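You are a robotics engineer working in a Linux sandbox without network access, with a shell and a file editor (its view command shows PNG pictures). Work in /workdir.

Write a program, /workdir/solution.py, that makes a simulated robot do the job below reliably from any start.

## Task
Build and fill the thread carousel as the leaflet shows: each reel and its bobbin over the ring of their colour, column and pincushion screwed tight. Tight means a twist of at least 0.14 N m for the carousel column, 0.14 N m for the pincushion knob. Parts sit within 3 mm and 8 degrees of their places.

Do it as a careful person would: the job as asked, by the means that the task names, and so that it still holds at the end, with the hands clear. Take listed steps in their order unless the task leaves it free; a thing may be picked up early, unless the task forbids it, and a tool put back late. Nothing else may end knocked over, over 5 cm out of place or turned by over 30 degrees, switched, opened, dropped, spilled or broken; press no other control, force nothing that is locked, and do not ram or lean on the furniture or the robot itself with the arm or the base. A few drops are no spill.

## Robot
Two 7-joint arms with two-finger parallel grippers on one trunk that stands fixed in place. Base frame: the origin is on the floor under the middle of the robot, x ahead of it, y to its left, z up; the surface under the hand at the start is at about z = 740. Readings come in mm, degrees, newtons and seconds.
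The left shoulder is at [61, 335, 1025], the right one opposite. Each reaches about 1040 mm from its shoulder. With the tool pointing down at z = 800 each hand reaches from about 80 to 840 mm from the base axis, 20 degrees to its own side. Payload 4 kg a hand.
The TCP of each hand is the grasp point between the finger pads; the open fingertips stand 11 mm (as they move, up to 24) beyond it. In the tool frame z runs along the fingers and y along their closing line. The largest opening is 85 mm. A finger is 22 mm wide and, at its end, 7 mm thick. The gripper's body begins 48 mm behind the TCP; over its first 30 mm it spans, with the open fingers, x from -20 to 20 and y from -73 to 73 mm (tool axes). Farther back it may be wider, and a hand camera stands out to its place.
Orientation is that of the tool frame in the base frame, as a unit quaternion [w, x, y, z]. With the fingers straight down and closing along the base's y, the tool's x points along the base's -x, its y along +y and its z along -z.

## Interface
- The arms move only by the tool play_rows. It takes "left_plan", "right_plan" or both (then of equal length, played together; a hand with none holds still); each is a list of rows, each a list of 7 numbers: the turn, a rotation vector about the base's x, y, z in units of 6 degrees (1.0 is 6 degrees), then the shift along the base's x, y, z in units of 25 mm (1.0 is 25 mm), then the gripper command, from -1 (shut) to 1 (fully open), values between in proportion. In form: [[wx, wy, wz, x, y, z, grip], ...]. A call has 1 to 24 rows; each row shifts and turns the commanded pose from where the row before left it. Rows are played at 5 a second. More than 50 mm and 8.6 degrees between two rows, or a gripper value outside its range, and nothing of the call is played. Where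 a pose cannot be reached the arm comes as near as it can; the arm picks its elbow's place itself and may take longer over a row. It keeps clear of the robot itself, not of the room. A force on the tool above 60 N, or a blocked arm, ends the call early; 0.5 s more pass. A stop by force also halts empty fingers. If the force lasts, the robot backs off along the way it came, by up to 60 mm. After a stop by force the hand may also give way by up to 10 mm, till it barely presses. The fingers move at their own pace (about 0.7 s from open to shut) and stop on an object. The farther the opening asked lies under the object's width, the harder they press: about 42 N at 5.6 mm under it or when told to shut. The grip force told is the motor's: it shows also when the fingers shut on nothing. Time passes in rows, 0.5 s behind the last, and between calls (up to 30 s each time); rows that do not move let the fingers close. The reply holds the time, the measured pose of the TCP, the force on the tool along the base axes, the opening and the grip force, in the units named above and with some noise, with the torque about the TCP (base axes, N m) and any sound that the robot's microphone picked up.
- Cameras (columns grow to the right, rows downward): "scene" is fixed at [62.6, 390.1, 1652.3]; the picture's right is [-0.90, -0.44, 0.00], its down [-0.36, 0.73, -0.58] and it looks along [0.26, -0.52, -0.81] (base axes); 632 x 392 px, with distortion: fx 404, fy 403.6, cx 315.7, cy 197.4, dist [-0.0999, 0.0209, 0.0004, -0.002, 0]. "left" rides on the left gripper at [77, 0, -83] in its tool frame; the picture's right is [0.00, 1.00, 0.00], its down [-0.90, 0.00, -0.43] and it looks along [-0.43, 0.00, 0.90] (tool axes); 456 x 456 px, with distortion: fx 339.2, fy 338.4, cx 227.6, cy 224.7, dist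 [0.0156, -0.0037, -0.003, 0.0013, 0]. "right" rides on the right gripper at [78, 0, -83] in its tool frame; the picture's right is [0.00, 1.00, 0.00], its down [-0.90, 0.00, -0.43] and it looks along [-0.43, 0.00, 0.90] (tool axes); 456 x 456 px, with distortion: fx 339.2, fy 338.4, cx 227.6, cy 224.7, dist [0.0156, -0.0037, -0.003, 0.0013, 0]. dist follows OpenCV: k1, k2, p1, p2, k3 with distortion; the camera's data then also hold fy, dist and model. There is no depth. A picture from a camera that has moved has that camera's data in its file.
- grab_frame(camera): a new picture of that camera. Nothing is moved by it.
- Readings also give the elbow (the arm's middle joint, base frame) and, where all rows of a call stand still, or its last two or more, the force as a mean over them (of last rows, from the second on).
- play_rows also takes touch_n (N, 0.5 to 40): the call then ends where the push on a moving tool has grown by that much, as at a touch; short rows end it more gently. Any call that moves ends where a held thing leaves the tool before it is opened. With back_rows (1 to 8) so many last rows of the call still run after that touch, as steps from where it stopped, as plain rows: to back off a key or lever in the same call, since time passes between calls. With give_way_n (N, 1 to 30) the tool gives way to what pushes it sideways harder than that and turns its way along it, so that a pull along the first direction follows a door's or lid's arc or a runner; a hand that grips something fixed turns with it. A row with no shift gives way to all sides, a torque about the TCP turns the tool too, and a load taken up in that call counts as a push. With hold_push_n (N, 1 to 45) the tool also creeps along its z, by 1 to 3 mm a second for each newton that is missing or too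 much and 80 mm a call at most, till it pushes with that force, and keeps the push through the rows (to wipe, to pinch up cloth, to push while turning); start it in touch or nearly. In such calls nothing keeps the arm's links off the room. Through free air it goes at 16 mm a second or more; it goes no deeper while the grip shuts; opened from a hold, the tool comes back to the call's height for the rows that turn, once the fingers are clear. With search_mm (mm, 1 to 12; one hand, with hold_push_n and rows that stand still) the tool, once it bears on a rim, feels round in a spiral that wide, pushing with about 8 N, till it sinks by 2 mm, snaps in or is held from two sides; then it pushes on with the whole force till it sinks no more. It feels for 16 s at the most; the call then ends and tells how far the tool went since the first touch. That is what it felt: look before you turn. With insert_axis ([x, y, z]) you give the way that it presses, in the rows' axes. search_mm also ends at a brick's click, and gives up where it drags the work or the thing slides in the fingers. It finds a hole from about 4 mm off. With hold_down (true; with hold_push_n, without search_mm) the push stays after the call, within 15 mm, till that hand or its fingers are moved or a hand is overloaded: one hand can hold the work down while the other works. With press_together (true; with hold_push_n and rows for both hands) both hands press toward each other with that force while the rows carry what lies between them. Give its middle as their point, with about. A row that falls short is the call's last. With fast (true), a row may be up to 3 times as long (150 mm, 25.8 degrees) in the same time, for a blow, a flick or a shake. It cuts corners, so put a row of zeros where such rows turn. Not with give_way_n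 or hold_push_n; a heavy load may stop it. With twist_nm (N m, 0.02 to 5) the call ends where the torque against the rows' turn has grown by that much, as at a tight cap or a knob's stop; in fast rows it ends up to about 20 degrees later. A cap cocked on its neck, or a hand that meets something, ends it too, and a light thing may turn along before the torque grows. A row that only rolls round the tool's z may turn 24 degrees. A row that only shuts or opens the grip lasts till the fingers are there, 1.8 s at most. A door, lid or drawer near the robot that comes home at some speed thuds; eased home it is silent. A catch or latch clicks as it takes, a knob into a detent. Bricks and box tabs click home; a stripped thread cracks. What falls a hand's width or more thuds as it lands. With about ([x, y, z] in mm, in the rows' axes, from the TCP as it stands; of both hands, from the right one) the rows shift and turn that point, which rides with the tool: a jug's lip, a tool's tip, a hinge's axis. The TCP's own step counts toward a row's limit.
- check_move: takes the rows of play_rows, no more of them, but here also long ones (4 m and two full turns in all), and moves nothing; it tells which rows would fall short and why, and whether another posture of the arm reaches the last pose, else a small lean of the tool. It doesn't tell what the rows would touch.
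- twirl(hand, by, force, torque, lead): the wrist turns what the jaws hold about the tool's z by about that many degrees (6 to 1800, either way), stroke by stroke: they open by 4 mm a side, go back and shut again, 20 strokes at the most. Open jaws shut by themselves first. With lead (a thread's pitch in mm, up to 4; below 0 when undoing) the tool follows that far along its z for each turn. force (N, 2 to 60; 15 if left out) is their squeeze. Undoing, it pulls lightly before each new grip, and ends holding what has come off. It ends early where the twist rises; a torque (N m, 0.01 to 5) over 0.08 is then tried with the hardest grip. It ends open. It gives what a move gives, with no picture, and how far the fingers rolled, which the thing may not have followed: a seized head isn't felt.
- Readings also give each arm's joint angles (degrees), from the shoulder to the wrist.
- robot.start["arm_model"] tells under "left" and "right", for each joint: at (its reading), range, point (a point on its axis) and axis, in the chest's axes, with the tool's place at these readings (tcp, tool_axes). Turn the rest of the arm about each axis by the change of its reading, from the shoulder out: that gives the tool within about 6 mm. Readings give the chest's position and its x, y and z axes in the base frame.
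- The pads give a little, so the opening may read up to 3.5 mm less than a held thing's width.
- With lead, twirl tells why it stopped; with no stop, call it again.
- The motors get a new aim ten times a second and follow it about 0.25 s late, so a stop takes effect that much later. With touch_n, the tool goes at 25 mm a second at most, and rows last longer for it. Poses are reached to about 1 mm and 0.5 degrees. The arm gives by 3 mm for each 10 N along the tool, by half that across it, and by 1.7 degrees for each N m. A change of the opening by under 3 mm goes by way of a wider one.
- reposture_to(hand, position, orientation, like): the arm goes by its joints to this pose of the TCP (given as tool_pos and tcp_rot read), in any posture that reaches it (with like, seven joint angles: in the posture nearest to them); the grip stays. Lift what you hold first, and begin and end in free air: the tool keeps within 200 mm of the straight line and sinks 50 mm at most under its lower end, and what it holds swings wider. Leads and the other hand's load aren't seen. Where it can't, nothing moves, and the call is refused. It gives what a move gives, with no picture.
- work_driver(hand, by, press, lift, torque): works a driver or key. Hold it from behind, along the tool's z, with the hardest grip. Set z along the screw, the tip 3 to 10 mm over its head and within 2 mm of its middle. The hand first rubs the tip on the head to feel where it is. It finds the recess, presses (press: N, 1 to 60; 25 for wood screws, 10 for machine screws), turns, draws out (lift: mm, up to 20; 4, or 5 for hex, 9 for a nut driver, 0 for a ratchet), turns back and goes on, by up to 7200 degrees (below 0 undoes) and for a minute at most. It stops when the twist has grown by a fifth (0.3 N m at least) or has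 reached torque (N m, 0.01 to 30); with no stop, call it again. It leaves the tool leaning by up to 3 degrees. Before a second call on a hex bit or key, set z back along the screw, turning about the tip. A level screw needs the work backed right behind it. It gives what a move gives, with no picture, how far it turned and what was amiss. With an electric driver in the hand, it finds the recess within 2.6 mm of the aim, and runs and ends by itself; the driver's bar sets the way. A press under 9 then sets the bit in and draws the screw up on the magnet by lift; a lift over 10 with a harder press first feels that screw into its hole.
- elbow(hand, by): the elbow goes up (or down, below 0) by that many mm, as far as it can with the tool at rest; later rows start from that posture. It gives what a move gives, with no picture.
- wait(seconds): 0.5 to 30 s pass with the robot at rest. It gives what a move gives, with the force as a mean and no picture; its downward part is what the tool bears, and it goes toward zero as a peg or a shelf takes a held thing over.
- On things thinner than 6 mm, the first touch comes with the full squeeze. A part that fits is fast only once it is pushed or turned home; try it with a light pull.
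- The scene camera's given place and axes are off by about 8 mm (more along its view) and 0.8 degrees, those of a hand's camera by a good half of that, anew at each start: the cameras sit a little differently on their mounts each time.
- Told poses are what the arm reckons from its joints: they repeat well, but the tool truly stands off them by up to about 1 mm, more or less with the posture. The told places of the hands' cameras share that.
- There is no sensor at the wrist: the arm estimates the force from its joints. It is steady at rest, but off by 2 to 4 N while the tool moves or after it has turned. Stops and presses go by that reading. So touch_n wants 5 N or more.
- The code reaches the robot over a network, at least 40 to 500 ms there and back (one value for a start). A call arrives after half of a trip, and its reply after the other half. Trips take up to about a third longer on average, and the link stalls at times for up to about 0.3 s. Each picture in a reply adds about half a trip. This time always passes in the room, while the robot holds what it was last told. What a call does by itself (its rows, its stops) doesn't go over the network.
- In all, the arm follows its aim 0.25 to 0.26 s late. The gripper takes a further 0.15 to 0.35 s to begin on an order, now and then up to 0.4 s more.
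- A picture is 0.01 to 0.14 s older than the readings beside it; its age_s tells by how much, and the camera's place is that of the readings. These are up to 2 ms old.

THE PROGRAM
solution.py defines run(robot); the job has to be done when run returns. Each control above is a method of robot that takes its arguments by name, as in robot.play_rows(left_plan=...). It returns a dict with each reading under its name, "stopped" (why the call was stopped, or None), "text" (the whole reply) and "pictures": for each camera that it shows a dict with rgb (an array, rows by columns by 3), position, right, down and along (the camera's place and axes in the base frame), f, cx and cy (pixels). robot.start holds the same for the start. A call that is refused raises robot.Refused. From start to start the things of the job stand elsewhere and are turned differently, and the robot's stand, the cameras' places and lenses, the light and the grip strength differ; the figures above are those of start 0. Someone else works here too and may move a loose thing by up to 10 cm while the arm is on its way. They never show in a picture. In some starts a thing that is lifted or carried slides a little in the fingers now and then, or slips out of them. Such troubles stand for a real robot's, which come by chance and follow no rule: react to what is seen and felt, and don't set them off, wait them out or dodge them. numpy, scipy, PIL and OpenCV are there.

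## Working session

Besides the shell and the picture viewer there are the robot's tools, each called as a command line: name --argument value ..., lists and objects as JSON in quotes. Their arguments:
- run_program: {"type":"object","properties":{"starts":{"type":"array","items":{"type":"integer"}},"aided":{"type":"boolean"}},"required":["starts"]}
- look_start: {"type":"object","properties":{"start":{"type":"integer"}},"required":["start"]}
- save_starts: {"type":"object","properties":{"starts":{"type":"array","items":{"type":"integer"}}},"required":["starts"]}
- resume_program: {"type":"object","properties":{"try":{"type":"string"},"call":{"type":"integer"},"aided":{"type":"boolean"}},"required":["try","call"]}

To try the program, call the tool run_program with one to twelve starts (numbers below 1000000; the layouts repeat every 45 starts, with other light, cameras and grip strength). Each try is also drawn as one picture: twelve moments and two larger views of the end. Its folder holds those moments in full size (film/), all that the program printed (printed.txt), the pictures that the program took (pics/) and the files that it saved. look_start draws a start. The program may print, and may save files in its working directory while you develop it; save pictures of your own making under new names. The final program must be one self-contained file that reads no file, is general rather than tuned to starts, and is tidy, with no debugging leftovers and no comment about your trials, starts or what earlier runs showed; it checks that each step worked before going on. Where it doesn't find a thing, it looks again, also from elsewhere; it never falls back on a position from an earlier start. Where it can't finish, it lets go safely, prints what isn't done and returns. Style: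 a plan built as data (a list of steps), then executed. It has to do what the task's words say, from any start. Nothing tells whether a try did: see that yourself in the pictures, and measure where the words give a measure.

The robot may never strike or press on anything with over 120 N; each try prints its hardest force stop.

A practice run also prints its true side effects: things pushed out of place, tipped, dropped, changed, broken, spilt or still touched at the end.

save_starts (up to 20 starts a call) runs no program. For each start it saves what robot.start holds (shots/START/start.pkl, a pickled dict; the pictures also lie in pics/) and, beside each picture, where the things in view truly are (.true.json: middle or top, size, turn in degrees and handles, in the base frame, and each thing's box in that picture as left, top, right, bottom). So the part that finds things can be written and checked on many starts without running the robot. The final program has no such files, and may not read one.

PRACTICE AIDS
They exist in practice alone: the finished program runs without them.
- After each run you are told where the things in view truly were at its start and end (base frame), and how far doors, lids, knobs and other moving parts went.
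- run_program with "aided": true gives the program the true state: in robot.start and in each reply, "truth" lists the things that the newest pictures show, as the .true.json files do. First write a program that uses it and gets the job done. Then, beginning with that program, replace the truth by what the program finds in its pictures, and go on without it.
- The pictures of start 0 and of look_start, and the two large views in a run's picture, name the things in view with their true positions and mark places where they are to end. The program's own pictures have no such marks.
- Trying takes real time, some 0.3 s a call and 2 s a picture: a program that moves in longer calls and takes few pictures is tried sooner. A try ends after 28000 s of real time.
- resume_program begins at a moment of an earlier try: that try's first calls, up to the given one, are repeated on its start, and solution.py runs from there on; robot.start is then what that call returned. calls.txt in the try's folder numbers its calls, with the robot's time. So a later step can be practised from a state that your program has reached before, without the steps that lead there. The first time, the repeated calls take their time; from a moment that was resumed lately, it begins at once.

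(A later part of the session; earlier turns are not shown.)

```bash
cd /workdir; grep -nE '^==|^  !|is_seated|search|recover|insert' runs/019_start9/log.txt | cut -c1-200 | head -120
```

```text
43:== washer after call 36 at 55s
49:  ! update (<washer [482.1  97.6 740. ] tilt 0.0 s 0.98>, washer, (v39, v42), 5) Mishap('the washer is not where it was')
52:  recover (<washer [482.1  97.6 740. ] tilt 0.0 s 0.98>) -> None  cpu 0.0
55:  search (<washer [454.2 144.1 740. ] tilt 0.0 s 0.82>, washer) -> None  cpu 1.0
76:  insert (left, washer) -> True off [-0.2  0.2 -0.3] cpu 0.0
80:  is_seated (left, <washer [631.2  94.9 760.4] tilt 1.0 s 1.08>, washer) -> True  cpu 0.1
81:== large tier after call 73 at 123s
104:  insert (left, large tier) -> True off [-0.3 -0.   0.7] cpu 0.0
108:  is_seated (left, <large tier [630.9  94.5 765.4] tilt 0.0 s 1.02>, large tier) -> True  cpu 0.9
109:== column after call 100 at 154s
131:  insert (left, column) -> True off [-0.8 -0.6  3.8] cpu 0.0
139:  is_seated (left, <column [631.6  94.5 797. ] tilt 0.3 s 0.78>, column) -> True  cpu 0.1
140:== green peg after call 127 at 322s
162:  insert (left, green peg) -> True off [ 0.3  0.  -2.1] cpu 0.0
166:  is_seated (left, <peg [658.9 150.4 768.8] tilt 0.6 s 0.66>, green peg) -> True  cpu 0.7
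167:== blue peg after call 151 at 352s
190:  insert (right, blue peg) -> True off [ 0.4 -0.7 -2.8] cpu 0.0
194:  is_seated (right, <peg [575.2 121.3 768.8] tilt 0.3 s 0.75>, blue peg) -> True  cpu 0.6
195:== red peg after call 176 at 387s
217:    #198 414s play_ r {'hold_push_n': 8, 'insert_axis': [0, 0, -1]} n10 [603.2, 38.4, 845.8] F [-1.5, -1.0, 6.5] Tz -0.09 g 5.6 22.2  
218:  insert (right, red peg) -> True off [ 1.2  0.  -3.1] cpu 0.0
222:  is_seated (right, <peg [603.4  38.1 768.9] tilt 0.6 s 0.73>, red peg) -> True  cpu 0.6
223:== yellow peg after call 201 at 418s
245:  insert (right, yellow peg) -> True off [ 0.   0.2 -1.4] cpu 0.0
249:  is_seated (right, <peg [686.5  67.6 768.9] tilt 2.2 s 0.78>, yellow peg) -> True  cpu 0.5
250:== green reel after call 225 at 449s
274:  insert (left, green reel) -> True off [ 1.2 -1.  -1.4] cpu 0.0
278:  is_seated (left, <green reel [658.8 149.4 779.6] tilt 0.4 s 0.83>, green reel) -> True  cpu 0.6
279:== blue reel after call 251 at 492s
303:  insert (right, blue reel) -> True off [-0.3  0.1 -1.6] cpu 0.0
307:  is_seated (right, <blue reel [575.3 120.6 781.1] tilt 0.1 s 0.85>, blue reel) -> True  cpu 0.8
308:== red reel after call 277 at 532s
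330:  insert (right, red reel) -> True off [ 0.5 -1.3 -1.5] cpu 0.0
334:  is_seated (right, <red reel [604.5  36.4 779.7] tilt 0.3 s 0.92>, red reel) -> True  cpu 0.7
335:== yellow reel after call 301 at 565s
383:  insert (left, yellow reel) -> True off [-1.1 -1.1 -1.1] cpu 0.0
387:  is_seated (left, <yellow reel [687.4  68.2 779.1] tilt 0.2 s 0.77>, yellow reel) -> True  cpu 0.6
388:== green bobbin after call 350 at 648s
431:  insert (left, green bobbin) -> True off [-0.7  0.2 -1.3] cpu 0.0
435:  is_seated (left, <green bobbin [657.7 150.1 833.4] tilt 0.2 s 0.91>, green bobbin) -> True  cpu 0.7
436:== blue bobbin after call 394 at 711s
461:  insert (right, blue bobbin) -> True off [ 0.1  0.5 -0.1] cpu 0.0
465:  is_seated (right, <blue bobbin [575.7 120.8 835.4] tilt 1.2 s 0.87>, blue bobbin) -> True  cpu 0.6
466:== red bobbin after call 421 at 750s
488:  insert (right, red bobbin) -> True off [ 0.4 -0.1 -1.1] cpu 0.0
492:  is_seated (right, <red bobbin [607.8  37.  834.8] tilt 0.4 s 0.88>, red bobbin) -> True  cpu 0.6
493:== yellow bobbin after call 445 at 778s
517:  insert (left, yellow bobbin) -> True off [ 0.2  0.1 -2.4] cpu 0.0
521:  is_seated (left, <yellow bobbin [688.9  68.7 834.4] tilt 0.5 s 0.88>, yellow bobbin) -> True  cpu 0.7
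522:== small tier after call 471 at 815s
545:  insert (left, small tier) -> True off [-0.   0.1 -1.3] cpu 0.0
549:  is_seated (left, <small tier [631.   94.3 869.6] tilt 0.5 s 0.80>, small tier) -> True  cpu 0.3
550:== knob after call 498 at 851s
597:  insert (left, knob) -> True off [-0.2 -0.6  4.9] cpu 0.0
609:  is_seated (left, <knob [632.1  96.1 903.7] tilt 0.2 s 0.05>, knob) -> False  cpu 0.2
616:  ! update (<knob [632.1  96.1 903.7] tilt 0.2 s 0.05>, knob, (v563), 14) Mishap('the knob is not where it was')
619:  recover (<knob [632.1  96.1 903.7] tilt 0.2 s 0.05>) -> None  cpu 0.0
643:  ! search (<knob [632.1  96.1 903.7] tilt 0.2 s 0.05>, knob) Mishap('the knob is not to be found')
644:  recover (<knob [632.1  96.1 903.7] tilt 0.2 s 0.05>) -> None  cpu 0.0
667:  ! search (<knob [632.1  96.1 903.7] tilt 0.2 s 0.05>, knob) Mishap('the knob is not to be found')
668:  recover (<knob [632.1  96.1 903.7] tilt 0.2 s 0.05>) -> None  cpu 0.0
691:  ! search (<knob [632.1  96.1 903.7] tilt 0.2 s 0.05>, knob) Mishap('the knob is not to be found')
692:  recover (<knob [632.1  96.1 903.7] tilt 0.2 s 0.05>) -> None  cpu 0.0
715:  ! search (<knob [632.1  96.1 903.7] tilt 0.2 s 0.05>, knob) Mishap('the knob is not to be found')
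716:  recover (<knob [632.1  96.1 903.7] tilt 0.2 s 0.05>) -> None  cpu 0.0
739:  ! search (<knob [632.1  96.1 903.7] tilt 0.2 s 0.05>, knob) Mishap('the knob is not to be found')
740:  recover (<knob [632.1  96.1 903.7] tilt 0.2 s 0.05>) -> None  cpu 0.0
763:  ! search (<knob [632.1  96.1 903.7] tilt 0.2 s 0.05>, knob) Mishap('the knob is not to be found')
764:  recover (<knob [632.1  96.1 903.7] tilt 0.2 s 0.05>) -> None  cpu 0.0
787:  ! search (<knob [632.1  96.1 903.7] tilt 0.2 s 0.05>, knob) Mishap('the knob is not to be found')
788:  recover (<knob [632.1  96.1 903.7] tilt 0.2 s 0.05>) -> None  cpu 0.0
```

View /workdir/runs/019_start9/film.png

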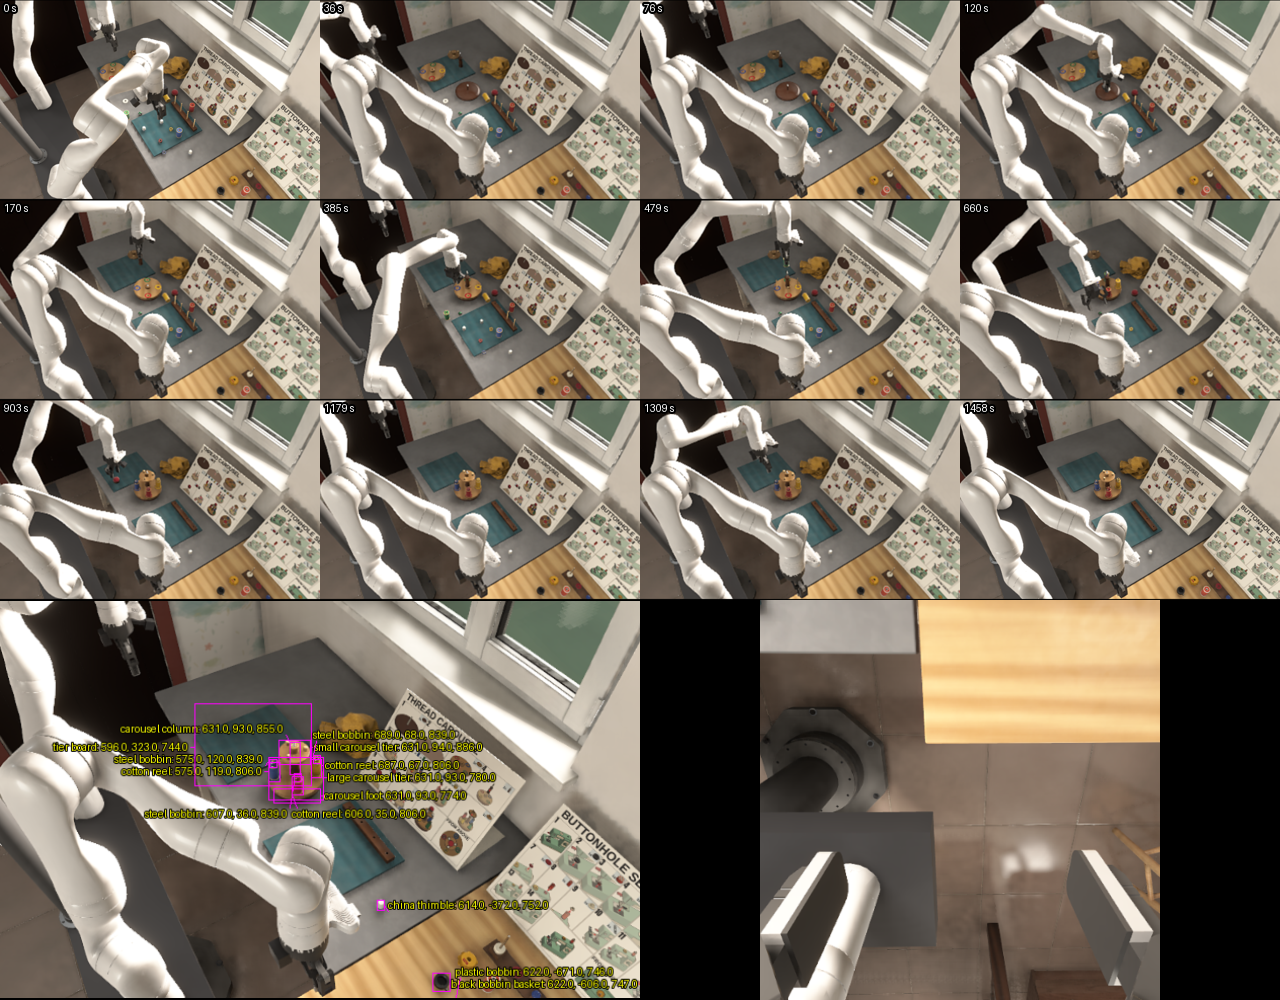

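```bash
cd /workdir && sed -n 550,612p runs/019_start9/log.txt | cut -c1-290; sed -n 129,139p runs/019_start9/log.txt | cut -c1-260
```

```text
== knob after call 498 at 851s
  choose (<knob [756.6  -6.3 740. ] tilt 0.0 s 1.08>, knob) -> ([right cost 1.7 pick [752.5  -8.7 768.9   7.  -12.1  30. ] 0.6 place [476.5  17.1 768.9   3.6 -13.5  15. ] 0.3], False)  cpu 0.5
    #499 856s play_ l  n16 [328.4, 502.6, 1039.7] F [1.8, -0.7, 0.5] Tz 0.03 g 34.0 0.1  
    #500 856s repos l  n0 [330.0, 502.0, 1039.7] F [1.8, -0.7, 0.7] Tz 0.08 g 34.3 0.0  
    #502 860s play_ r  n17 [742.2, -13.4, 832.9] F [1.6, 1.3, 1.0] Tz -0.19 g 28.4 0.0  
    #503 862s play_ r  n1 [741.2, -13.0, 832.7] F [-0.5, 1.0, 0.7] Tz -0.14 g 84.8 0.2  
  update (<knob [756.9  -7.  740. ] tilt 0.0 s 0.98>, knob, (v504), 14) -> None  cpu 0.2
  choose (<knob [756.9  -7.  740. ] tilt 0.0 s 0.98>, knob, right) -> ([right cost 2.1 pick [752.7  -9.4 768.9   7.  -12.1  30. ] 0.8 place [498.7 254.1 777.2  12.1  -7.   60. ] 0.5], False)  cpu 0.3
    #506 865s play_ r  n11 [753.6, -8.6, 821.0] F [0.7, 0.5, 0.9] Tz -0.12 g 84.8 0.2  
  update (<knob [757.   -7.3 740. ] tilt 0.0 s 1.03>, knob, (v504, v507), 5) -> None  cpu 0.3
  choose (<knob [757.   -7.3 740. ] tilt 0.0 s 1.03>, knob, right) -> ([right cost 1.3 pick [752.8  -9.7 768.9   7.  -12.1  30. ] 0.4 place [496.9 255.9 777.2   7.  -12.1  30. ] 0.2], False)  cpu 0.3
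    #508 867s play_ r  n1 [753.3, -8.7, 820.5] F [0.6, 0.4, 0.2] Tz -0.11 g 47.9 0.0  
    #509 868s play_ r  n2 [752.7, -10.0, 806.4] F [-0.9, 0.9, 1.0] Tz -0.17 g 47.9 0.1  
    #510 871s play_ r {'touch_n': 7} n8 [752.6, -10.2, 769.1] F [1.4, -1.3, -1.0] Tz -0.07 g 47.9 0.2  
    #511 872s play_ r  n1 [753.4, -10.1, 769.2] F [0.8, -1.0, -0.4] Tz 0.06 g 40.0 14.5  
  grip (<knob [757.   -7.3 740. ] tilt 0.0 s 1.03>, [right cost 1.3 pick [752.8  -9.7 768.9   7.  -12.1  30. ] 0.4 place [496.9 255.9 777.2   7.  -12.1  30. ] 0.2]) -> None <knob [-2.7 -0.  29.4] tilt 166.0 s 1.03> cpu 0.0
    #512 874s play_ r {'touch_n': 14} n5 [752.6, -9.9, 788.9] F [0.0, 1.3, -1.7] Tz -0.19 g 40.0 14.4  
    #514 879s play_ r  n24 [497.4, 255.3, 832.5] F [0.4, 0.3, 0.1] Tz -0.04 g 40.0 14.2  
    #515 880s play_ r  n1 [496.4, 256.0, 809.2] F [1.9, 0.5, 1.2] Tz -0.07 g 40.0 14.8  
  check_load (v516) -> None <knob [-1.6  0.  29.2] tilt 167.4 s 0.95>[ 12.5   0.2 -55.9] cpu 0.1
    #517 881s play_ r  n3 [497.2, 256.6, 785.7] F [1.3, 0.4, -1.0] Tz 0.01 g 40.0 14.2  
    #518 883s play_ r {'touch_n': 5} n3 [496.5, 255.9, 778.6] F [-1.3, 0.2, 0.7] Tz -0.01 g 40.0 14.1 stopped in row 3 (right hand): TOUCH 
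    #519 884s play_ r  n1 [496.5, 255.9, 778.5] F [-1.3, 0.3, 0.0] Tz -0.01 g 48.5 0.0  
    #520 886s play_ r  n6 [496.6, 255.8, 830.6] F [-0.8, -0.7, -0.9] Tz -0.18 g 48.5 0.1  
  choose (<knob [500.7 258.1 749.7] tilt 0.1 s 0.95>, knob) -> ([left cost 0.2 pick [500.7 258.2 779.2  -0.1   0.1  -0. ] 0.0 place [631.2  94.6 932.1   0.   -0.    0. ] 0.0], True)  cpu 0.0
    #521 891s play_ r  n20 [330.6, -501.8, 1040.9] F [-0.6, -0.2, 1.1] Tz 0.07 g 48.5 0.0  
    #522 894s repos r  n0 [330.1, -502.8, 1039.7] F [-0.6, -0.6, 1.0] Tz 0.0 g 48.5 0.0  
    #524 897s play_ l  n10 [500.5, 260.2, 845.3] F [-0.8, 0.0, 1.0] Tz -0.03 g 34.0 0.0  
    #525 899s play_ l  n1 [499.7, 259.0, 844.8] F [-0.4, 0.1, 1.0] Tz -0.11 g 85.2 0.0  
  update (<knob [500.6 260.3 748.3] tilt 0.0 s 1.11>, knob, (v526), 14) -> None  cpu 0.2
  choose (<knob [500.6 260.3 748.3] tilt 0.0 s 1.11>, knob, left) -> ([left cost 0.4 pick [500.6 260.3 777.8  -0.   -0.  -60. ] 0.2 place [631.2  94.6 932.1   0.   -0.  -60. ] 0.1], True)  cpu 0.0
    #528 901s play_ l  n2 [500.7, 260.7, 829.6] F [0.3, 1.0, 0.7] Tz -0.06 g 85.2 0.0  
  update (<knob [500.6 260.3 748.3] tilt 0.0 s 1.18>, knob, (v526, v529), 5) -> None  cpu 0.3
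  choose (<knob [500.6 260.3 748.3] tilt 0.0 s 1.18>, knob, left) -> ([left cost 0.3 pick [500.6 260.3 777.8  -0.   -0.  -60. ] 0.1 place [631.2  94.6 932.1   0.   -0.  -60. ] 0.1], True)  cpu 0.0
    #530 902s play_ l  n1 [500.7, 260.9, 830.0] F [0.3, 0.9, 0.7] Tz -0.05 g 48.5 0.1  
    #531 904s play_ l  n2 [500.4, 259.9, 815.6] F [0.2, 0.6, 1.1] Tz 0.11 g 48.5 0.1  
    #532 906s play_ l {'touch_n': 7} n8 [501.0, 260.9, 777.9] F [0.2, -0.6, -0.1] Tz -0.07 g 48.5 0.1  
    #533 908s play_ l  n1 [500.8, 261.0, 777.8] F [0.2, -0.4, -0.1] Tz -0.08 g 40.0 12.0  
  grip (<knob [500.6 260.3 748.3] tilt 0.0 s 1.18>, [left cost 0.3 pick [500.6 260.3 777.8  -0.   -0.  -60. ] 0.1 place [631.2  94.6 932.1   0.   -0.  -60. ] 0.1]) -> None <knob [ 0.5  0.  29.5] tilt 179.9 s 1.18> cpu 0.0
    #534 909s play_ l {'touch_n': 14} n5 [500.6, 260.6, 798.7] F [0.2, 0.2, -1.0] Tz 0.02 g 40.0 12.0  
    #536 912s play_ l  n10 [631.0, 94.8, 1004.4] F [-0.1, -1.1, -0.9] Tz 0.03 g 40.0 12.1  
    #539 914s play_ l  n8 [631.7, 95.0, 1006.4] F [0.5, 0.7, -1.9] Tz -0.03 g 40.0 11.9  
  check_load (v540) -> None <knob [ 1.2 -0.1 28.4] tilt 178.9 s 0.89>[ -1.1   0.2 -57.3] cpu 0.1
  follow_carousel ((v537, v540), knob) -> True <small tier [631.2  95.  869.6] tilt 0.4 s 0.78>[0.3 0.2] spin 66.1 cpu 0.2
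    #541 916s play_ l  n6 [631.3, 95.5, 948.3] F [-0.1, -1.1, 0.6] Tz 0.0 g 40.0 11.7  
    #542 918s play_ l {'touch_n': 6} n3 [630.7, 95.3, 938.3] F [-0.7, 0.1, 2.5] Tz 0.03 g 40.0 12.1  
    #543 919s play_ l {'touch_n': 6} n2 [630.9, 95.3, 935.9] F [0.1, -1.2, -2.8] Tz 0.01 g 40.0 11.9 stopped in row 2 (left hand): TOUCH 
  insert (left, knob) -> True off [-0.2 -0.6  4.9] cpu 0.0
    #544 942s twirl l {'by': 1800, 'force': 25, 'torque': 0.28, 'lead': 1.25} n0 [631.1, 97.7, 938.7] F [-0.3, -0.8, -1.0] Tz -0.02 g 0.0 19.1 the grip shut on nothing ['heard: thud, thud', 'fingers rolled: 140.0', 'strokes: 2']
    #545 944s twirl l {'by': 1800, 'force': 25, 'torque': 0.28, 'lead': 1.25} n0 [631.2, 97.7, 938.7] F [-0.4, -0.9, -1.2] Tz -0.02 g 0.0 19.4 the jaws are shut, and hold nothing ['fingers rolled: 0.0', 'strokes: 0']
    #546 946s twirl l {'by': 1800, 'force': 25, 'torque': 0.28, 'lead': 1.25} n0 [631.2, 97.7, 938.7] F [-0.4, -0.7, -1.2] Tz -0.03 g 0.0 19.6 the jaws are shut, and hold nothing ['fingers rolled: 0.0', 'strokes: 0']
    #547 948s twirl l {'by': 1800, 'force': 25, 'torque': 0.28, 'lead': 1.25} n0 [631.2, 97.7, 938.7] F [-0.4, -0.9, -1.1] Tz -0.04 g 0.0 18.9 the jaws are shut, and hold nothing ['fingers rolled: 0.0', 'strokes: 0']
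    #548 950s twirl l {'by': 1800, 'force': 25, 'torque': 0.28, 'lead': 1.25} n0 [631.2, 97.7, 938.7] F [-0.2, -0.8, -1.3] Tz -0.05 g 0.0 19.3 the jaws are shut, and hold nothing ['fingers rolled: 0.0', 'strokes: 0']
    #549 952s twirl l {'by': 1800, 'force': 25, 'torque': 0.28, 'lead': 1.25} n0 [631.2, 97.7, 938.7] F [-0.3, -0.6, -1.3] Tz -0.05 g 0.0 19.7 the jaws are shut, and hold nothing ['fingers rolled: 0.0', 'strokes: 0']
    #550 954s twirl l {'by': 1800, 'force': 25, 'torque': 0.28, 'lead': 1.25} n0 [631.2, 97.7, 938.7] F [-0.3, -0.7, -1.2] Tz -0.05 g 0.0 19.4 the jaws are shut, and hold nothing ['fingers rolled: 0.0', 'strokes: 0']
  screw (left, knob) -> False  cpu 0.1
    #551 955s play_ l  n1 [630.9, 97.2, 939.0] F [-0.6, -0.8, -1.3] Tz -0.11 g 47.6 0.1  
    #552 957s play_ l  n6 [630.7, 97.0, 991.4] F [0.2, -0.6, -2.3] Tz 0.04 g 47.6 0.1  
  follow_carousel ((v553), knob) -> True <small tier [630.9  95.  869.6] tilt 0.3 s 0.76>[0.2 0.2] spin 66.1 cpu 0.1
  is_seated (left, <knob [632.1  96.1 903.7] tilt 0.2 s 0.05>, knob) -> False  cpu 0.2
    #555 960s play_ l  n9 [639.2, 35.5, 970.4] F [0.1, 2.0, -1.2] Tz 0.0 g 47.6 0.2  
    #556 961s play_ l  n1 [639.1, 35.6, 970.4] F [0.2, 1.8, -1.3] Tz 0.0 g 85.2 0.1  
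    #559 965s play_ l  n17 [679.9, 130.3, 971.1] F [-0.6, -0.3, -0.7] Tz -0.09 g 85.2 0.2  
    #120 178s play_ l {'touch_n': 6} n3 [631.6, 95.0, 890.0] F [0.0, 0.5, -1.5] Tz 0.06 g 26.0 9.7  
    #121 179s play_ l {'touch_n': 6} n2 [630.7, 95.0, 887.0] F [-0.2, 0.2, 1.1] Tz 0.02 g 26.0 10.0 stopped in row 2 (left hand): TOUCH 
  insert (left, column) -> True off [-0.8 -0.6  3.8] cpu 0.0
    #122 243s twirl l {'by': 1800, 'force': 25, 'torque': 0.28, 'lead': 1.25} n0 [631.6, 93.9, 883.0] F [-3.0, 3.9, -0.2] Tz -0.19 g 39.6 0.1  ['fingers rolled: 890.0', 'strokes: 6']
    #123 307s twirl l {'by': 1800, 'force': 25, 'torque': 0.28, 'lead': 1.25} n0 [631.0, 94.8, 881.1] F [-1.2, 0.1, -0.5] Tz -0.13 g 39.3 0.2 the twist at the wrist rose to the torque asked for ['fingers rolled: 553.0', 'strokes: 6']
    #124 319s twirl l {'by': 1800, 'force': 25, 'torque': 0.28, 'lead': 1.25} n0 [631.1, 94.7, 881.1] F [-1.6, -0.8, -0.8] Tz -0.08 g 38.4 0.0 the twist at the wrist rose to the torque asked for ['fingers rolled: 0.0', 'strokes: 2']
  screw (left, column) -> True  cpu 0.2
    #125 320s play_ l  n1 [631.1, 94.6, 881.2] F [-1.4, -0.7, -0.7] Tz -0.08 g 35.5 0.0  
    #126 322s play_ l  n8 [631.5, 94.2, 958.0] F [-0.8, 0.3, -0.8] Tz -0.07 g 35.5 0.0  
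  follow_carousel ((v127), column) -> True <foot [631.4  95.4 740. ] tilt 0.0 s 1.00>[0. 0.] spin 63.2 cpu 0.1
  is_seated (left, <column [631.6  94.5 797. ] tilt 0.3 s 0.78>, column) -> True  cpu 0.1
```

```bash
cd /workdir && grep -nE '^==' runs/019_start3/log.txt | tail -2; awk '/== green peg/{f=1} f' runs/019_start3/log.txt | head -62 | cut -c1-250
```

```text
107:== column after call 96 at 203s
159:== green peg after call 140 at 412s
== green peg after call 140 at 412s
  choose (<peg [ 558.4 -132.8  748.4] tilt 0.4 s 1.09>, green peg) -> ([right cost 0.5 pick [ 558.9 -132.7  829.6   -0.1    0.3   75. ] 0.1 place [402.7   7.6 849.4   0.   -0.   60. ] 0.1], True)  cpu 0.3
    #142 417s play_ r  n11 [564.9, -131.7, 881.1] F [0.7, -0.2, -0.2] Tz -0.07 g 35.2 0.1  
    #143 418s play_ r  n1 [564.3, -132.1, 880.5] F [0.7, -0.7, 0.1] Tz -0.01 g 84.8 0.1  
  update (<peg [ 558.  -133.1  748.4] tilt 0.4 s 1.01>, green peg, (v144), 14) -> None  cpu 0.0
  choose (<peg [ 558.  -133.1  748.4] tilt 0.4 s 1.01>, green peg, right) -> ([right cost 0.4 pick [ 558.5 -132.9  829.6   -0.1    0.3   -0. ] 0.1 place [402.7   7.6 849.4   0.   -0.   15. ] 0.1], True)  cpu 0.0
    #146 420s play_ r  n1 [559.3, -132.7, 878.9] F [0.0, 0.3, 0.4] Tz -0.13 g 84.8 0.0  
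  update (<peg [ 558.  -132.9  748.4] tilt 0.4 s 1.07>, green peg, (v144, v147), 5) -> None  cpu 0.0
  choose (<peg [ 558.  -132.9  748.4] tilt 0.4 s 1.07>, green peg, right) -> ([right cost 0.3 pick [ 558.5 -132.7  829.6   -0.1    0.3   -0. ] 0.0 place [402.7   7.6 849.4   0.   -0.   -0. ] 0.1], True)  cpu 0.0
    #148 423s play_ r  n1 [559.2, -132.8, 878.6] F [-0.5, -0.2, 1.2] Tz -0.21 g 13.9 0.1  
    #149 424s play_ r  n2 [557.9, -132.7, 863.6] F [0.2, -0.3, 0.1] Tz -0.15 g 13.9 0.1  
    #150 426s play_ r {'touch_n': 7} n7 [559.0, -132.8, 830.1] F [-1.0, 0.0, 1.2] Tz 0.23 g 13.9 0.1  
    #151 428s play_ r  n1 [559.0, -132.9, 830.0] F [-0.9, -1.0, 0.6] Tz 0.22 g 5.5 20.8  
  grip (<peg [ 558.  -132.9  748.4] tilt 0.4 s 1.07>, [right cost 0.3 pick [ 558.5 -132.7  829.6   -0.1    0.3   -0. ] 0.0 place [402.7   7.6 849.4   0.   -0.   -0. ] 0.1]) -> None <peg [-0.5 -0.  81.6] tilt 180.0 s 1.07> cpu 0.0
    #152 430s play_ r {'touch_n': 14} n5 [558.4, -133.1, 849.6] F [1.1, 1.0, -2.3] Tz -0.18 g 5.5 20.3  
    #154 434s play_ r  n11 [402.6, 8.1, 880.6] F [-0.1, 2.6, -0.4] Tz -0.03 g 5.5 20.9  
    #157 437s play_ r  n8 [402.9, 7.0, 880.8] F [-0.5, 1.1, -1.3] Tz -0.25 g 5.5 20.5  
  check_load (v158) -> None <peg [-2.8  0.  81.7] tilt 178.8 s 0.72>[  1.2  -0.  -57.3] cpu 0.0
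  follow_carousel ((v155, v158), green peg) -> True <large tier [463.7  19.9 764.7] tilt 0.2 s 0.96>[0.  0.2] spin -168.9 cpu 0.1
    #159 439s play_ r  n2 [403.9, 8.4, 865.4] F [0.6, 1.2, 0.8] Tz -0.08 g 5.5 20.4  
    #160 440s play_ r {'touch_n': 6} n3 [403.7, 8.4, 857.8] F [-0.6, -0.6, 5.3] Tz -0.08 g 5.5 20.8  
    #161 442s play_ r {'touch_n': 6} n3 [404.0, 8.5, 857.8] F [-0.4, 0.3, -0.1] Tz 0.07 g 5.5 20.6 stopped in row 3 (right hand): TOUCH 
    #162 444s play_ r {'hold_push_n': 8, 'insert_axis': [0, 0, -1]} n10 [404.2, 8.6, 856.8] F [-1.5, -0.1, 7.8] Tz 0.04 g 5.5 21.2  
    #163 461s play_ r {'hold_push_n': 8, 'insert_axis': [0, 0, -1], 'search_mm': 4} n10 [402.9, 7.5, 853.0] F [-1.1, -1.2, 7.3] Tz -0.05 g 5.5 20.6  ['the right tool went since the first touch: [-1.4, -1.3, -3.6]']
  insert (right, green peg) -> True off [-0.7 -0.9  3.2] cpu 0.0
    #164 463s play_ r  n1 [402.9, 7.7, 853.1] F [-0.6, 1.0, 0.6] Tz -0.12 g 13.9 0.0  
    #165 465s play_ r  n5 [402.6, 6.8, 897.1] F [0.0, -0.4, -2.1] Tz -0.11 g 13.9 0.0  
  follow_carousel ((v166), green peg) -> True <large tier [463.5  19.7 764.7] tilt 0.2 s 0.96>[-0.   0.2] spin -167.6 cpu 0.0
  is_seated (right, <peg [402.9   6.4 768.1] tilt 0.4 s 0.17>, green peg) -> False  cpu 0.6
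    #167 470s play_ r  n13 [329.4, -502.5, 1040.1] F [-0.2, 0.8, -0.3] Tz 0.06 g 13.9 0.0  
    #168 471s repos r  n0 [330.6, -502.6, 1039.7] F [-1.4, 0.6, -0.1] Tz 0.08 g 13.9 0.1  
    #170 475s play_ l  n14 [454.7, -39.7, 969.6] F [0.4, 1.2, -2.3] Tz -0.03 g 34.8 0.1  
    #171 477s play_ l  n1 [454.4, -39.6, 969.7] F [0.3, 2.1, -2.4] Tz -0.07 g 85.2 0.1  
    #174 482s play_ l  n17 [519.3, 41.9, 970.0] F [-0.1, 0.1, -0.5] Tz -0.05 g 85.2 0.0  
  find_carousel () -> None  cpu 1.6
  choose (<peg [402.9   6.4 768.1] tilt 0.4 s 0.17>, green peg) -> ([right cost 0.4 pick [403.5   6.4 849.4   0.    0.4   0. ] 0.1 place [403.    6.2 849.4   0.   -0.    0. ] 0.1], True)  cpu 0.0
    #176 487s play_ l  n12 [329.3, 503.4, 1039.3] F [0.3, 0.0, -0.7] Tz -0.02 g 85.2 0.1  
    #177 489s repos l  n0 [330.1, 502.8, 1039.9] F [1.6, -0.1, -0.8] Tz 0.06 g 85.2 0.0  
    #179 493s play_ r  n13 [405.6, 10.8, 900.8] F [-0.1, 0.8, -1.2] Tz 0.08 g 13.9 0.0  
    #180 496s play_ r  n1 [405.6, 10.8, 901.0] F [0.1, 0.9, -1.7] Tz 0.06 g 85.2 0.1  
  ! update (<peg [402.9   6.4 768.1] tilt 0.4 s 0.17>, green peg, (v181), 14) Mishap('the peg is not where it was')
    #182 501s play_ r  n13 [330.8, -501.5, 1039.8] F [-0.9, -0.3, -0.7] Tz 0.1 g 85.2 0.0  
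    #183 503s repos r  n0 [330.0, -502.6, 1039.9] F [-0.8, -0.1, -0.8] Tz 0.04 g 85.2 0.0  
  recover (<peg [402.9   6.4 768.1] tilt 0.4 s 0.17>) -> None  cpu 0.0
    #185 507s play_ l  n16 [387.5, -29.0, 914.9] F [-0.3, 1.3, -3.9] Tz -0.13 g 85.2 0.0  
    #188 513s play_ l  n21 [438.9, 23.9, 916.0] F [0.8, 0.5, -1.2] Tz -0.02 g 85.2 0.0  
  search (<peg [303.6 -18.3 743.9] tilt 92.6 s 0.89>, green peg) -> None  cpu 8.2
  ! choose (<peg [303.6 -18.3 743.9] tilt 92.6 s 0.89>, green peg) Mishap('there is no way to take the peg')
    #190 527s play_ l  n15 [330.1, 503.1, 1039.8] F [0.9, 0.3, -0.9] Tz 0.0 g 85.2 0.0  
    #191 530s repos l  n0 [329.6, 502.1, 1040.0] F [0.5, -0.3, -1.1] Tz -0.09 g 85.2 0.1  
  recover (<peg [303.6 -18.3 743.9] tilt 92.6 s 0.89>) -> None  cpu 0.0
  ! choose (<peg [303.6 -18.3 743.9] tilt 92.6 s 0.89>, green peg) Mishap('there is no way to take the peg')
  recover (<peg [303.6 -18.3 743.9] tilt 92.6 s 0.89>) -> None  cpu 0.0
  ! choose (<peg [303.6 -18.3 743.9] tilt 92.6 s 0.89>, green peg) Mishap('there is no way to take the peg')
  recover (<peg [303.6 -18.3 743.9] tilt 92.6 s 0.89>) -> None  cpu 0.0
  ! choose (<peg [303.6 -18.3 743.9] tilt 92.6 s 0.89>, green peg) Mishap('there is no way to take the peg')
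  recover (<peg [303.6 -18.3 743.9] tilt 92.6 s 0.89>) -> None  cpu 0.0
  ! choose (<peg [303.6 -18.3 743.9] tilt 92.6 s 0.89>, green peg) Mishap('there is no way to take the peg')
  recover (<peg [303.6 -18.3 743.9] tilt 92.6 s 0.89>) -> None  cpu 0.0
  ! choose (<peg [303.6 -18.3 743.9] tilt 92.6 s 0.89>, green peg) Mishap('there is no way to take the peg')
  recover (<peg [303.6 -18.3 743.9] tilt 92.6 s 0.89>) -> None  cpu 0.0
  ! choose (<peg [303.6 -18.3 743.9] tilt 92.6 s 0.89>, green peg) Mishap('there is no way to take the peg')
```

```bash
cd /workdir && awk '/== large tier/{f=1} /== column/{f=0} f' runs/019_start2/log.txt | cut -c1-230 | head -50;  grep -nE '^==|^  !|is_seated|insert|follow_c.*False' runs/019_start2/log.txt | cut -c1-200 | sed -n 10,60p
```

```text
== large tier after call 75 at 140s
  choose (<large tier [472.3 262.1 749.1] tilt 0.0 s 1.04>, large tier) -> ([left cost 0.4 pick [472.3 262.1 789.4  -0.    0.  -75. ] 0.2 place [569.5  17.8 804.9   0.   -0.  -75. ] 0.1], True)  cpu 0.1
    #77 144s play_ l  n11 [561.5, 19.9, 868.5] F [0.7, -2.4, -3.4] Tz -0.06 g 40.0 0.1  
    #78 146s play_ l  n1 [561.7, 20.0, 868.5] F [1.2, -2.9, -3.0] Tz -0.13 g 85.2 0.1  
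    #81 149s play_ l  n9 [567.5, 26.3, 869.8] F [0.1, -1.0, -0.2] Tz -0.13 g 85.2 0.1  
  follow_carousel ((v79, v82), large tier) -> True <foot [569.8  18.  740. ] tilt 0.0 s 1.12>[0. 0.] spin 0.0 cpu 0.0
    #84 152s play_ l  n10 [494.8, 259.9, 890.2] F [-1.2, -1.4, -1.1] Tz 0.0 g 85.2 0.1  
  update (<large tier [472.4 261.8 749.1] tilt 0.0 s 1.02>, large tier, (v85), 14) -> None  cpu 0.5
  choose (<large tier [472.4 261.8 749.1] tilt 0.0 s 1.02>, large tier, left) -> ([left cost 0.2 pick [472.4 261.8 789.4   0.   -0.   -0. ] 0.0 place [569.8  18.  804.9   0.   -0.   -0. ] 0.1], True)  cpu 0.0
    #87 154s play_ l  n2 [472.0, 262.4, 824.0] F [-2.1, -2.0, -1.9] Tz 0.04 g 85.2 0.0  
  update (<large tier [472.5 261.9 749.1] tilt 0.0 s 1.08>, large tier, (v85, v88), 5) -> None  cpu 1.1
  choose (<large tier [472.5 261.9 749.1] tilt 0.0 s 1.08>, large tier, left) -> ([left cost 0.2 pick [472.5 261.9 789.4  -0.   -0.    0. ] 0.0 place [569.8  18.  804.9   0.   -0.   -0. ] 0.0], True)  cpu 0.0
    #89 157s play_ l  n1 [472.2, 262.3, 824.6] F [-1.8, -2.7, -0.6] Tz 0.01 g 40.0 0.1  
    #90 158s play_ l  n2 [473.2, 262.0, 810.8] F [-1.7, -0.5, -2.4] Tz -0.07 g 40.0 0.1  
    #91 160s play_ l {'touch_n': 7} n5 [472.5, 261.4, 788.6] F [1.1, 0.8, 0.1] Tz 0.12 g 40.0 0.0  
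    #92 162s play_ l  n1 [472.6, 261.5, 788.9] F [1.5, 0.3, 0.4] Tz 0.19 g 32.0 23.0  
  grip (<large tier [472.5 261.9 749.1] tilt 0.0 s 1.08>, [left cost 0.2 pick [472.5 261.9 789.4  -0.   -0.    0. ] 0.0 place [569.8  18.  804.9   0.   -0.   -0. ] 0.0]) -> None <large tier [-0.1  0.  39.8] tilt 180.0 s 1.08> cpu 
    #93 163s play_ l {'touch_n': 14} n5 [472.3, 261.7, 809.7] F [-0.1, -1.9, -2.0] Tz -0.08 g 32.0 22.5  
    #95 166s play_ l  n11 [515.0, 148.6, 862.6] F [0.3, -3.2, 0.7] Tz -0.03 g 26.4 0.0 stopped in row 8 (left hand): the held thing left the tool 
    #96 166s play_ l  n1 [515.4, 151.6, 863.2] F [-0.6, -1.8, 0.5] Tz -0.02 g 26.4 0.0  
    #97 168s play_ l  n1 [515.4, 151.6, 863.2] F [-0.8, -1.9, 0.7] Tz -0.02 g 40.4 0.1  
    #98 169s play_ l  n5 [515.5, 151.5, 903.6] F [-2.3, -1.1, 2.0] Tz -0.21 g 40.4 0.0  
    #99 172s play_ l  n10 [329.8, 502.9, 1039.1] F [-0.1, -0.6, 1.6] Tz -0.02 g 40.4 0.1  
    #100 177s repos l  n0 [329.9, 502.5, 1039.8] F [-0.6, -0.8, 0.9] Tz 0.0 g 40.4 0.0  
  recover (<large tier [515.3 151.6 823.4] tilt 0.1 s 1.08>) -> None  cpu 0.0
    #102 181s play_ l  n13 [514.6, 111.8, 915.2] F [-1.8, -1.9, 0.0] Tz -0.14 g 40.4 0.0  
    #103 182s play_ l  n1 [514.4, 112.1, 915.5] F [-2.0, -1.8, 0.0] Tz -0.11 g 85.2 0.0  
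    #106 187s play_ l  n19 [541.4, 181.1, 915.6] F [0.7, -1.3, 0.4] Tz -0.2 g 85.2 0.1  
  search (<large tier [471.5 260.5 749.1] tilt 0.0 s 1.00>, large tier) -> None  cpu 2.7
  choose (<large tier [471.5 260.5 749.1] tilt 0.0 s 1.00>, large tier) -> ([left cost 0.5 pick [471.5 260.5 789.4   0.   -0.   45. ] 0.1 place [569.8  18.  804.9   0.   -0.   45. ] 0.3], True)  cpu 0.0
    #109 192s play_ l  n6 [569.3, 9.7, 868.7] F [-0.5, -1.1, 3.3] Tz -0.05 g 85.2 0.0  
    #112 195s play_ l  n7 [564.2, 11.7, 869.8] F [1.4, 0.3, 0.2] Tz -0.19 g 85.2 0.1  
  follow_carousel ((v110, v113), large tier) -> True <foot [570.   17.9 740. ] tilt 0.0 s 1.12>[0. 0.] spin 0.0 cpu 0.0
    #115 198s play_ l  n10 [492.1, 250.8, 891.3] F [1.3, -1.1, 0.8] Tz -0.05 g 85.2 0.0  
  update (<large tier [471.6 261.1 749.1] tilt 0.0 s 1.02>, large tier, (v116), 14) -> None  cpu 0.6
  choose (<large tier [471.6 261.1 749.1] tilt 0.0 s 1.02>, large tier, left) -> ([left cost 0.2 pick [471.6 261.1 789.4   0.    0.  -30. ] 0.0 place [570.   17.9 804.9   0.   -0.  -30. ] 0.0], True)  cpu 0.0
    #118 200s play_ l  n2 [471.7, 260.1, 823.3] F [-1.2, -0.3, 0.5] Tz -0.13 g 85.2 0.0  
  update (<large tier [472.1 260.7 749.1] tilt 0.0 s 1.07>, large tier, (v116, v119), 5) -> None  cpu 1.1
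  choose (<large tier [472.1 260.7 749.1] tilt 0.0 s 1.07>, large tier, left) -> ([left cost 0.2 pick [472.1 260.7 789.4   0.   -0.  -30. ] 0.0 place [570.   17.9 804.9   0.   -0.  -30. ] 0.0], True)  cpu 0.0
    #120 203s play_ l  n1 [471.2, 260.4, 824.2] F [-0.8, -0.2, 0.3] Tz -0.14 g 40.4 0.0  
    #121 204s play_ l  n2 [471.9, 260.4, 810.3] F [-1.5, -1.2, 0.8] Tz -0.12 g 40.4 0.0  
    #122 206s play_ l {'touch_n': 7} n5 [471.6, 261.3, 789.3] F [0.7, 0.2, 1.7] Tz 0.14 g 40.4 0.1  
    #123 208s play_ l  n1 [471.7, 260.9, 789.4] F [0.3, 0.1, 0.8] Tz 0.12 g 31.6 22.9  
  grip (<large tier [472.1 260.7 749.1] tilt 0.0 s 1.07>, [left cost 0.2 pick [472.1 260.7 789.4   0.   -0.  -30. ] 0.0 place [570.   17.9 804.9   0.   -0.  -30. ] 0.0]) -> None <large tier [ 0.4 -0.  40.3] tilt 180.0 s 1.07> cpu 
    #124 209s play_ l {'touch_n': 14} n5 [472.0, 260.8, 809.9] F [-0.1, 0.7, -4.9] Tz -0.15 g 31.6 22.3  
    #126 212s play_ l  n11 [570.8, 18.0, 863.0] F [0.9, -0.6, -4.1] Tz 0.1 g 31.6 23.1  
  check_load (v127) -> None <large tier [ 0.2 -0.  40.6] tilt 179.9 s 0.92>[ -0.1  -0.1 -57.3] cpu 0.1
    #128 214s play_ l  n1 [569.2, 17.6, 854.9] F [1.5, 0.3, -4.4] Tz 0.09 g 31.6 22.9  
    #129 215s play_ l {'touch_n': 6} n3 [569.7, 18.0, 841.8] F [-2.0, 0.6, -2.7] Tz -0.01 g 31.6 23.0  
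    #130 217s play_ l {'touch_n': 6} n8 [569.8, 18.5, 805.5] F [0.3, -0.6, 0.7] Tz 0.17 g 31.6 23.0 stopped in row 8 (left hand): TOUCH 
160:  insert (left, column) -> True off [-0.2 -0.3  5.1] cpu 0.0
168:  is_seated (left, <column [569.7  17.  798.7] tilt 0.2 s 0.61>, column) -> False  cpu 0.1
188:  is_seated (right, <column [570.6  18.7 798.9] tilt 0.1 s 0.70>, column) -> False  cpu 0.1
207:  is_seated (right, <column [571.2  18.  800.7] tilt 0.5 s 0.74>, column) -> False  cpu 0.1
228:  is_seated (left, <column [569.8  18.5 796.2] tilt 0.3 s 0.70>, column) -> True  cpu 0.1
229:== green peg after call 208 at 494s
253:  insert (right, green peg) -> True off [-0.3 -0.3 -2.1] cpu 0.0
257:  is_seated (right, <peg [578.2 -42.9 768.6] tilt 0.6 s 0.57>, green peg) -> True  cpu 0.5
258:== blue peg after call 234 at 528s
280:  insert (right, blue peg) -> True off [-0.1  0.9 -1.6] cpu 0.0
284:  is_seated (right, <peg [630.8  27.  768.4] tilt 3.8 s 0.32>, blue peg) -> False  cpu 0.5
301:== red peg after call 276 at 589s
322:  insert (right, red peg) -> True off [ 0.2  0.2 -1.7] cpu 0.0
326:  is_seated (right, <peg [560.3  79.3 768.5] tilt 2.8 s 0.59>, red peg) -> True  cpu 0.7
327:== yellow peg after call 299 at 619s
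349:  insert (right, yellow peg) -> True off [ 0.1 -0.9 -1.4] cpu 0.0
353:  is_seated (right, <peg [508.9   8.1 768.6] tilt 0.4 s 0.52>, yellow peg) -> True  cpu 0.5
354:== green reel after call 323 at 649s
372:  follow_carousel ((v338, v341), green reel) -> False <peg [580.2 -43.4 768.6] tilt 0.6 s 0.57>[-0.   0.6] spin -80.8 cpu 0.9
407:  insert (right, green reel) -> True off [ 1.  -0.6 -1.9] cpu 0.0
411:  is_seated (right, <green reel [581.1 -42.9 778.8] tilt 0.2 s 0.74>, green reel) -> True  cpu 0.6
412:== blue reel after call 381 at 738s
436:  insert (left, blue reel) -> True off [-0.2  0.5 -1. ] cpu 0.0
440:  is_seated (left, <blue reel [629.9  27.4 778.8] tilt 0.5 s 0.85>, blue reel) -> True  cpu 0.6
441:== red reel after call 407 at 786s
465:  insert (right, red reel) -> True off [ 1.1 -0.4 -1.6] cpu 0.0
469:  is_seated (right, <red reel [561.2  78.9 778.6] tilt 0.3 s 0.79>, red reel) -> True  cpu 0.6
470:== yellow reel after call 433 at 830s
494:  insert (left, yellow reel) -> True off [ 0.5  0.7 -1.4] cpu 0.0
498:  is_seated (left, <yellow reel [508.3   9.9 779.4] tilt 0.9 s 0.63>, yellow reel) -> True  cpu 0.7
499:== green bobbin after call 459 at 874s
517:  follow_carousel ((v474, v477), green bobbin) -> False <peg [578.8 -43.2 768.6] tilt 1.2 s 0.53>[ 1.2 -0. ] spin -81.5 cpu 1.1
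546:  follow_carousel ((v506, v509), green bobbin) -> False <peg [579.1 -43.4 768.6] tilt 1.2 s 0.53>[ 1.2 -0. ] spin -81.3 cpu 1.0
575:  follow_carousel ((v538, v541), green bobbin) -> False <peg [579.  -43.2 768.6] tilt 1.2 s 0.53>[ 1.2 -0. ] spin -81.5 cpu 1.0
604:  follow_carousel ((v570, v573), green bobbin) -> False <peg [578.6 -43.5 768.6] tilt 1.2 s 0.53>[ 1.2 -0. ] spin -81.4 cpu 1.0
633:  follow_carousel ((v602, v605), green bobbin) -> False <peg [578.9 -43.3 768.6] tilt 1.2 s 0.53>[ 1.2 -0. ] spin -81.4 cpu 1.1
662:  follow_carousel ((v634, v637), green bobbin) -> False <peg [578.9 -43.4 768.6] tilt 1.2 s 0.53>[ 1.2 -0. ] spin -81.3 cpu 1.0
691:  follow_carousel ((v666, v669), green bobbin) -> False <peg [578.8 -43.5 768.6] tilt 1.2 s 0.53>[ 1.2 -0. ] spin -81.4 cpu 1.1
720:  follow_carousel ((v698, v701), green bobbin) -> False <peg [579.  -43.1 768.6] tilt 1.2 s 0.53>[ 1.2 -0. ] spin -81.4 cpu 1.1
749:  follow_carousel ((v730, v733), green bobbin) -> False <peg [578.7 -43.4 768.6] tilt 1.2 s 0.53>[ 1.2 -0. ] spin -81.4 cpu 1.1
782:  insert (left, green bobbin) -> True off [-0.3  0.2 -1. ] cpu 0.0
785:  follow_carousel ((v771), green bobbin) -> False <peg [579.2 -42.9 768.6] tilt 2.2 s 0.51>[2.2 0.2] spin -81.2 cpu 0.6
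786:  is_seated (left, <green bobbin [583.4 -43.1 836.7] tilt 1.1 s 0.90>, green bobbin) -> False  cpu 0.7
```

```bash
cd /workdir && cat tmp/v.py; python3 tmp/v.py runs/019_start3 155:70:228:250 158:70:228:250 158:70:228:250b 166:110 && cp tmp/a.png tmp/b.png && python3 tmp/v.py runs/019_start2 234:110 338:130b 341:130 474:110b 477:110b 477:110
```

```text
"""v.py rundir n[:half[:cx:cy]] ... : pictures with the state's outlines (state of the NEXT picture if n is followed by +)"""
exec(open('/workdir/tmp/dev.py').read())
def loadpic(d,n):
    r=pickle.load(open(f'{d}/{n}.pkl','rb')); (h,p),=r['pictures'].items(); st=r['state']; k=int(h=='left')
    v=View(p,r['last'][h+'_tool_pos'],r['last'][h+'_finger_gap']); v.hand=h; v.n=n; v.truth=r['truth']
    if st['cams'][k]: v.mount(st['cams'][k][0]); v.read_colours(st['cams'][k][1])
    v.things=[Thing(*t) for t in st['things']]; v.mounted={a:v.things[i] for a,i in st['mounted'].items()}; v.mats=[Thing(*t) for t in st['mats']]
    v.load=st['loads'][k] and Thing(*st['loads'][k]).placed_by(v.tool_R,v.tool_t); return v
def draw(v,things,half=228,c=(228,228),size=456):
    k=size/2/half; c=np.array(c,float)
    im=cv2.warpAffine(v.rgb[:,:,::-1].astype(np.uint8),np.array([[k,0,(half-c[0])*k],[0,k,(half-c[1])*k]]),(size,size),flags=cv2.INTER_CUBIC)
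    for t in things:
        for u in outline(t,v,[o for o in things if o is not t]).pixels: cv2.circle(im,tuple(np.round((u-c+half)*k).astype(int)),0,(255,0,255),-1)
    cv2.putText(im,str(v.n),(2,14),0,.5,(0,255,255)); return im
if __name__=='__main__' and sys.argv[0].endswith('/v.py'):
    ims=[]
    for a in sys.argv[2:]:
        bare=a.endswith('b'); a=[int(x) for x in a.rstrip('b').split(':')]; v=loadpic(sys.argv[1],a[0])
        ims.append(draw(v,[] if bare else v.things+[v.load]*bool(v.load),*(a[1:2]),*([a[2:]] if a[2:] else [])))
    sheet(ims,min(3,len(ims)))
```

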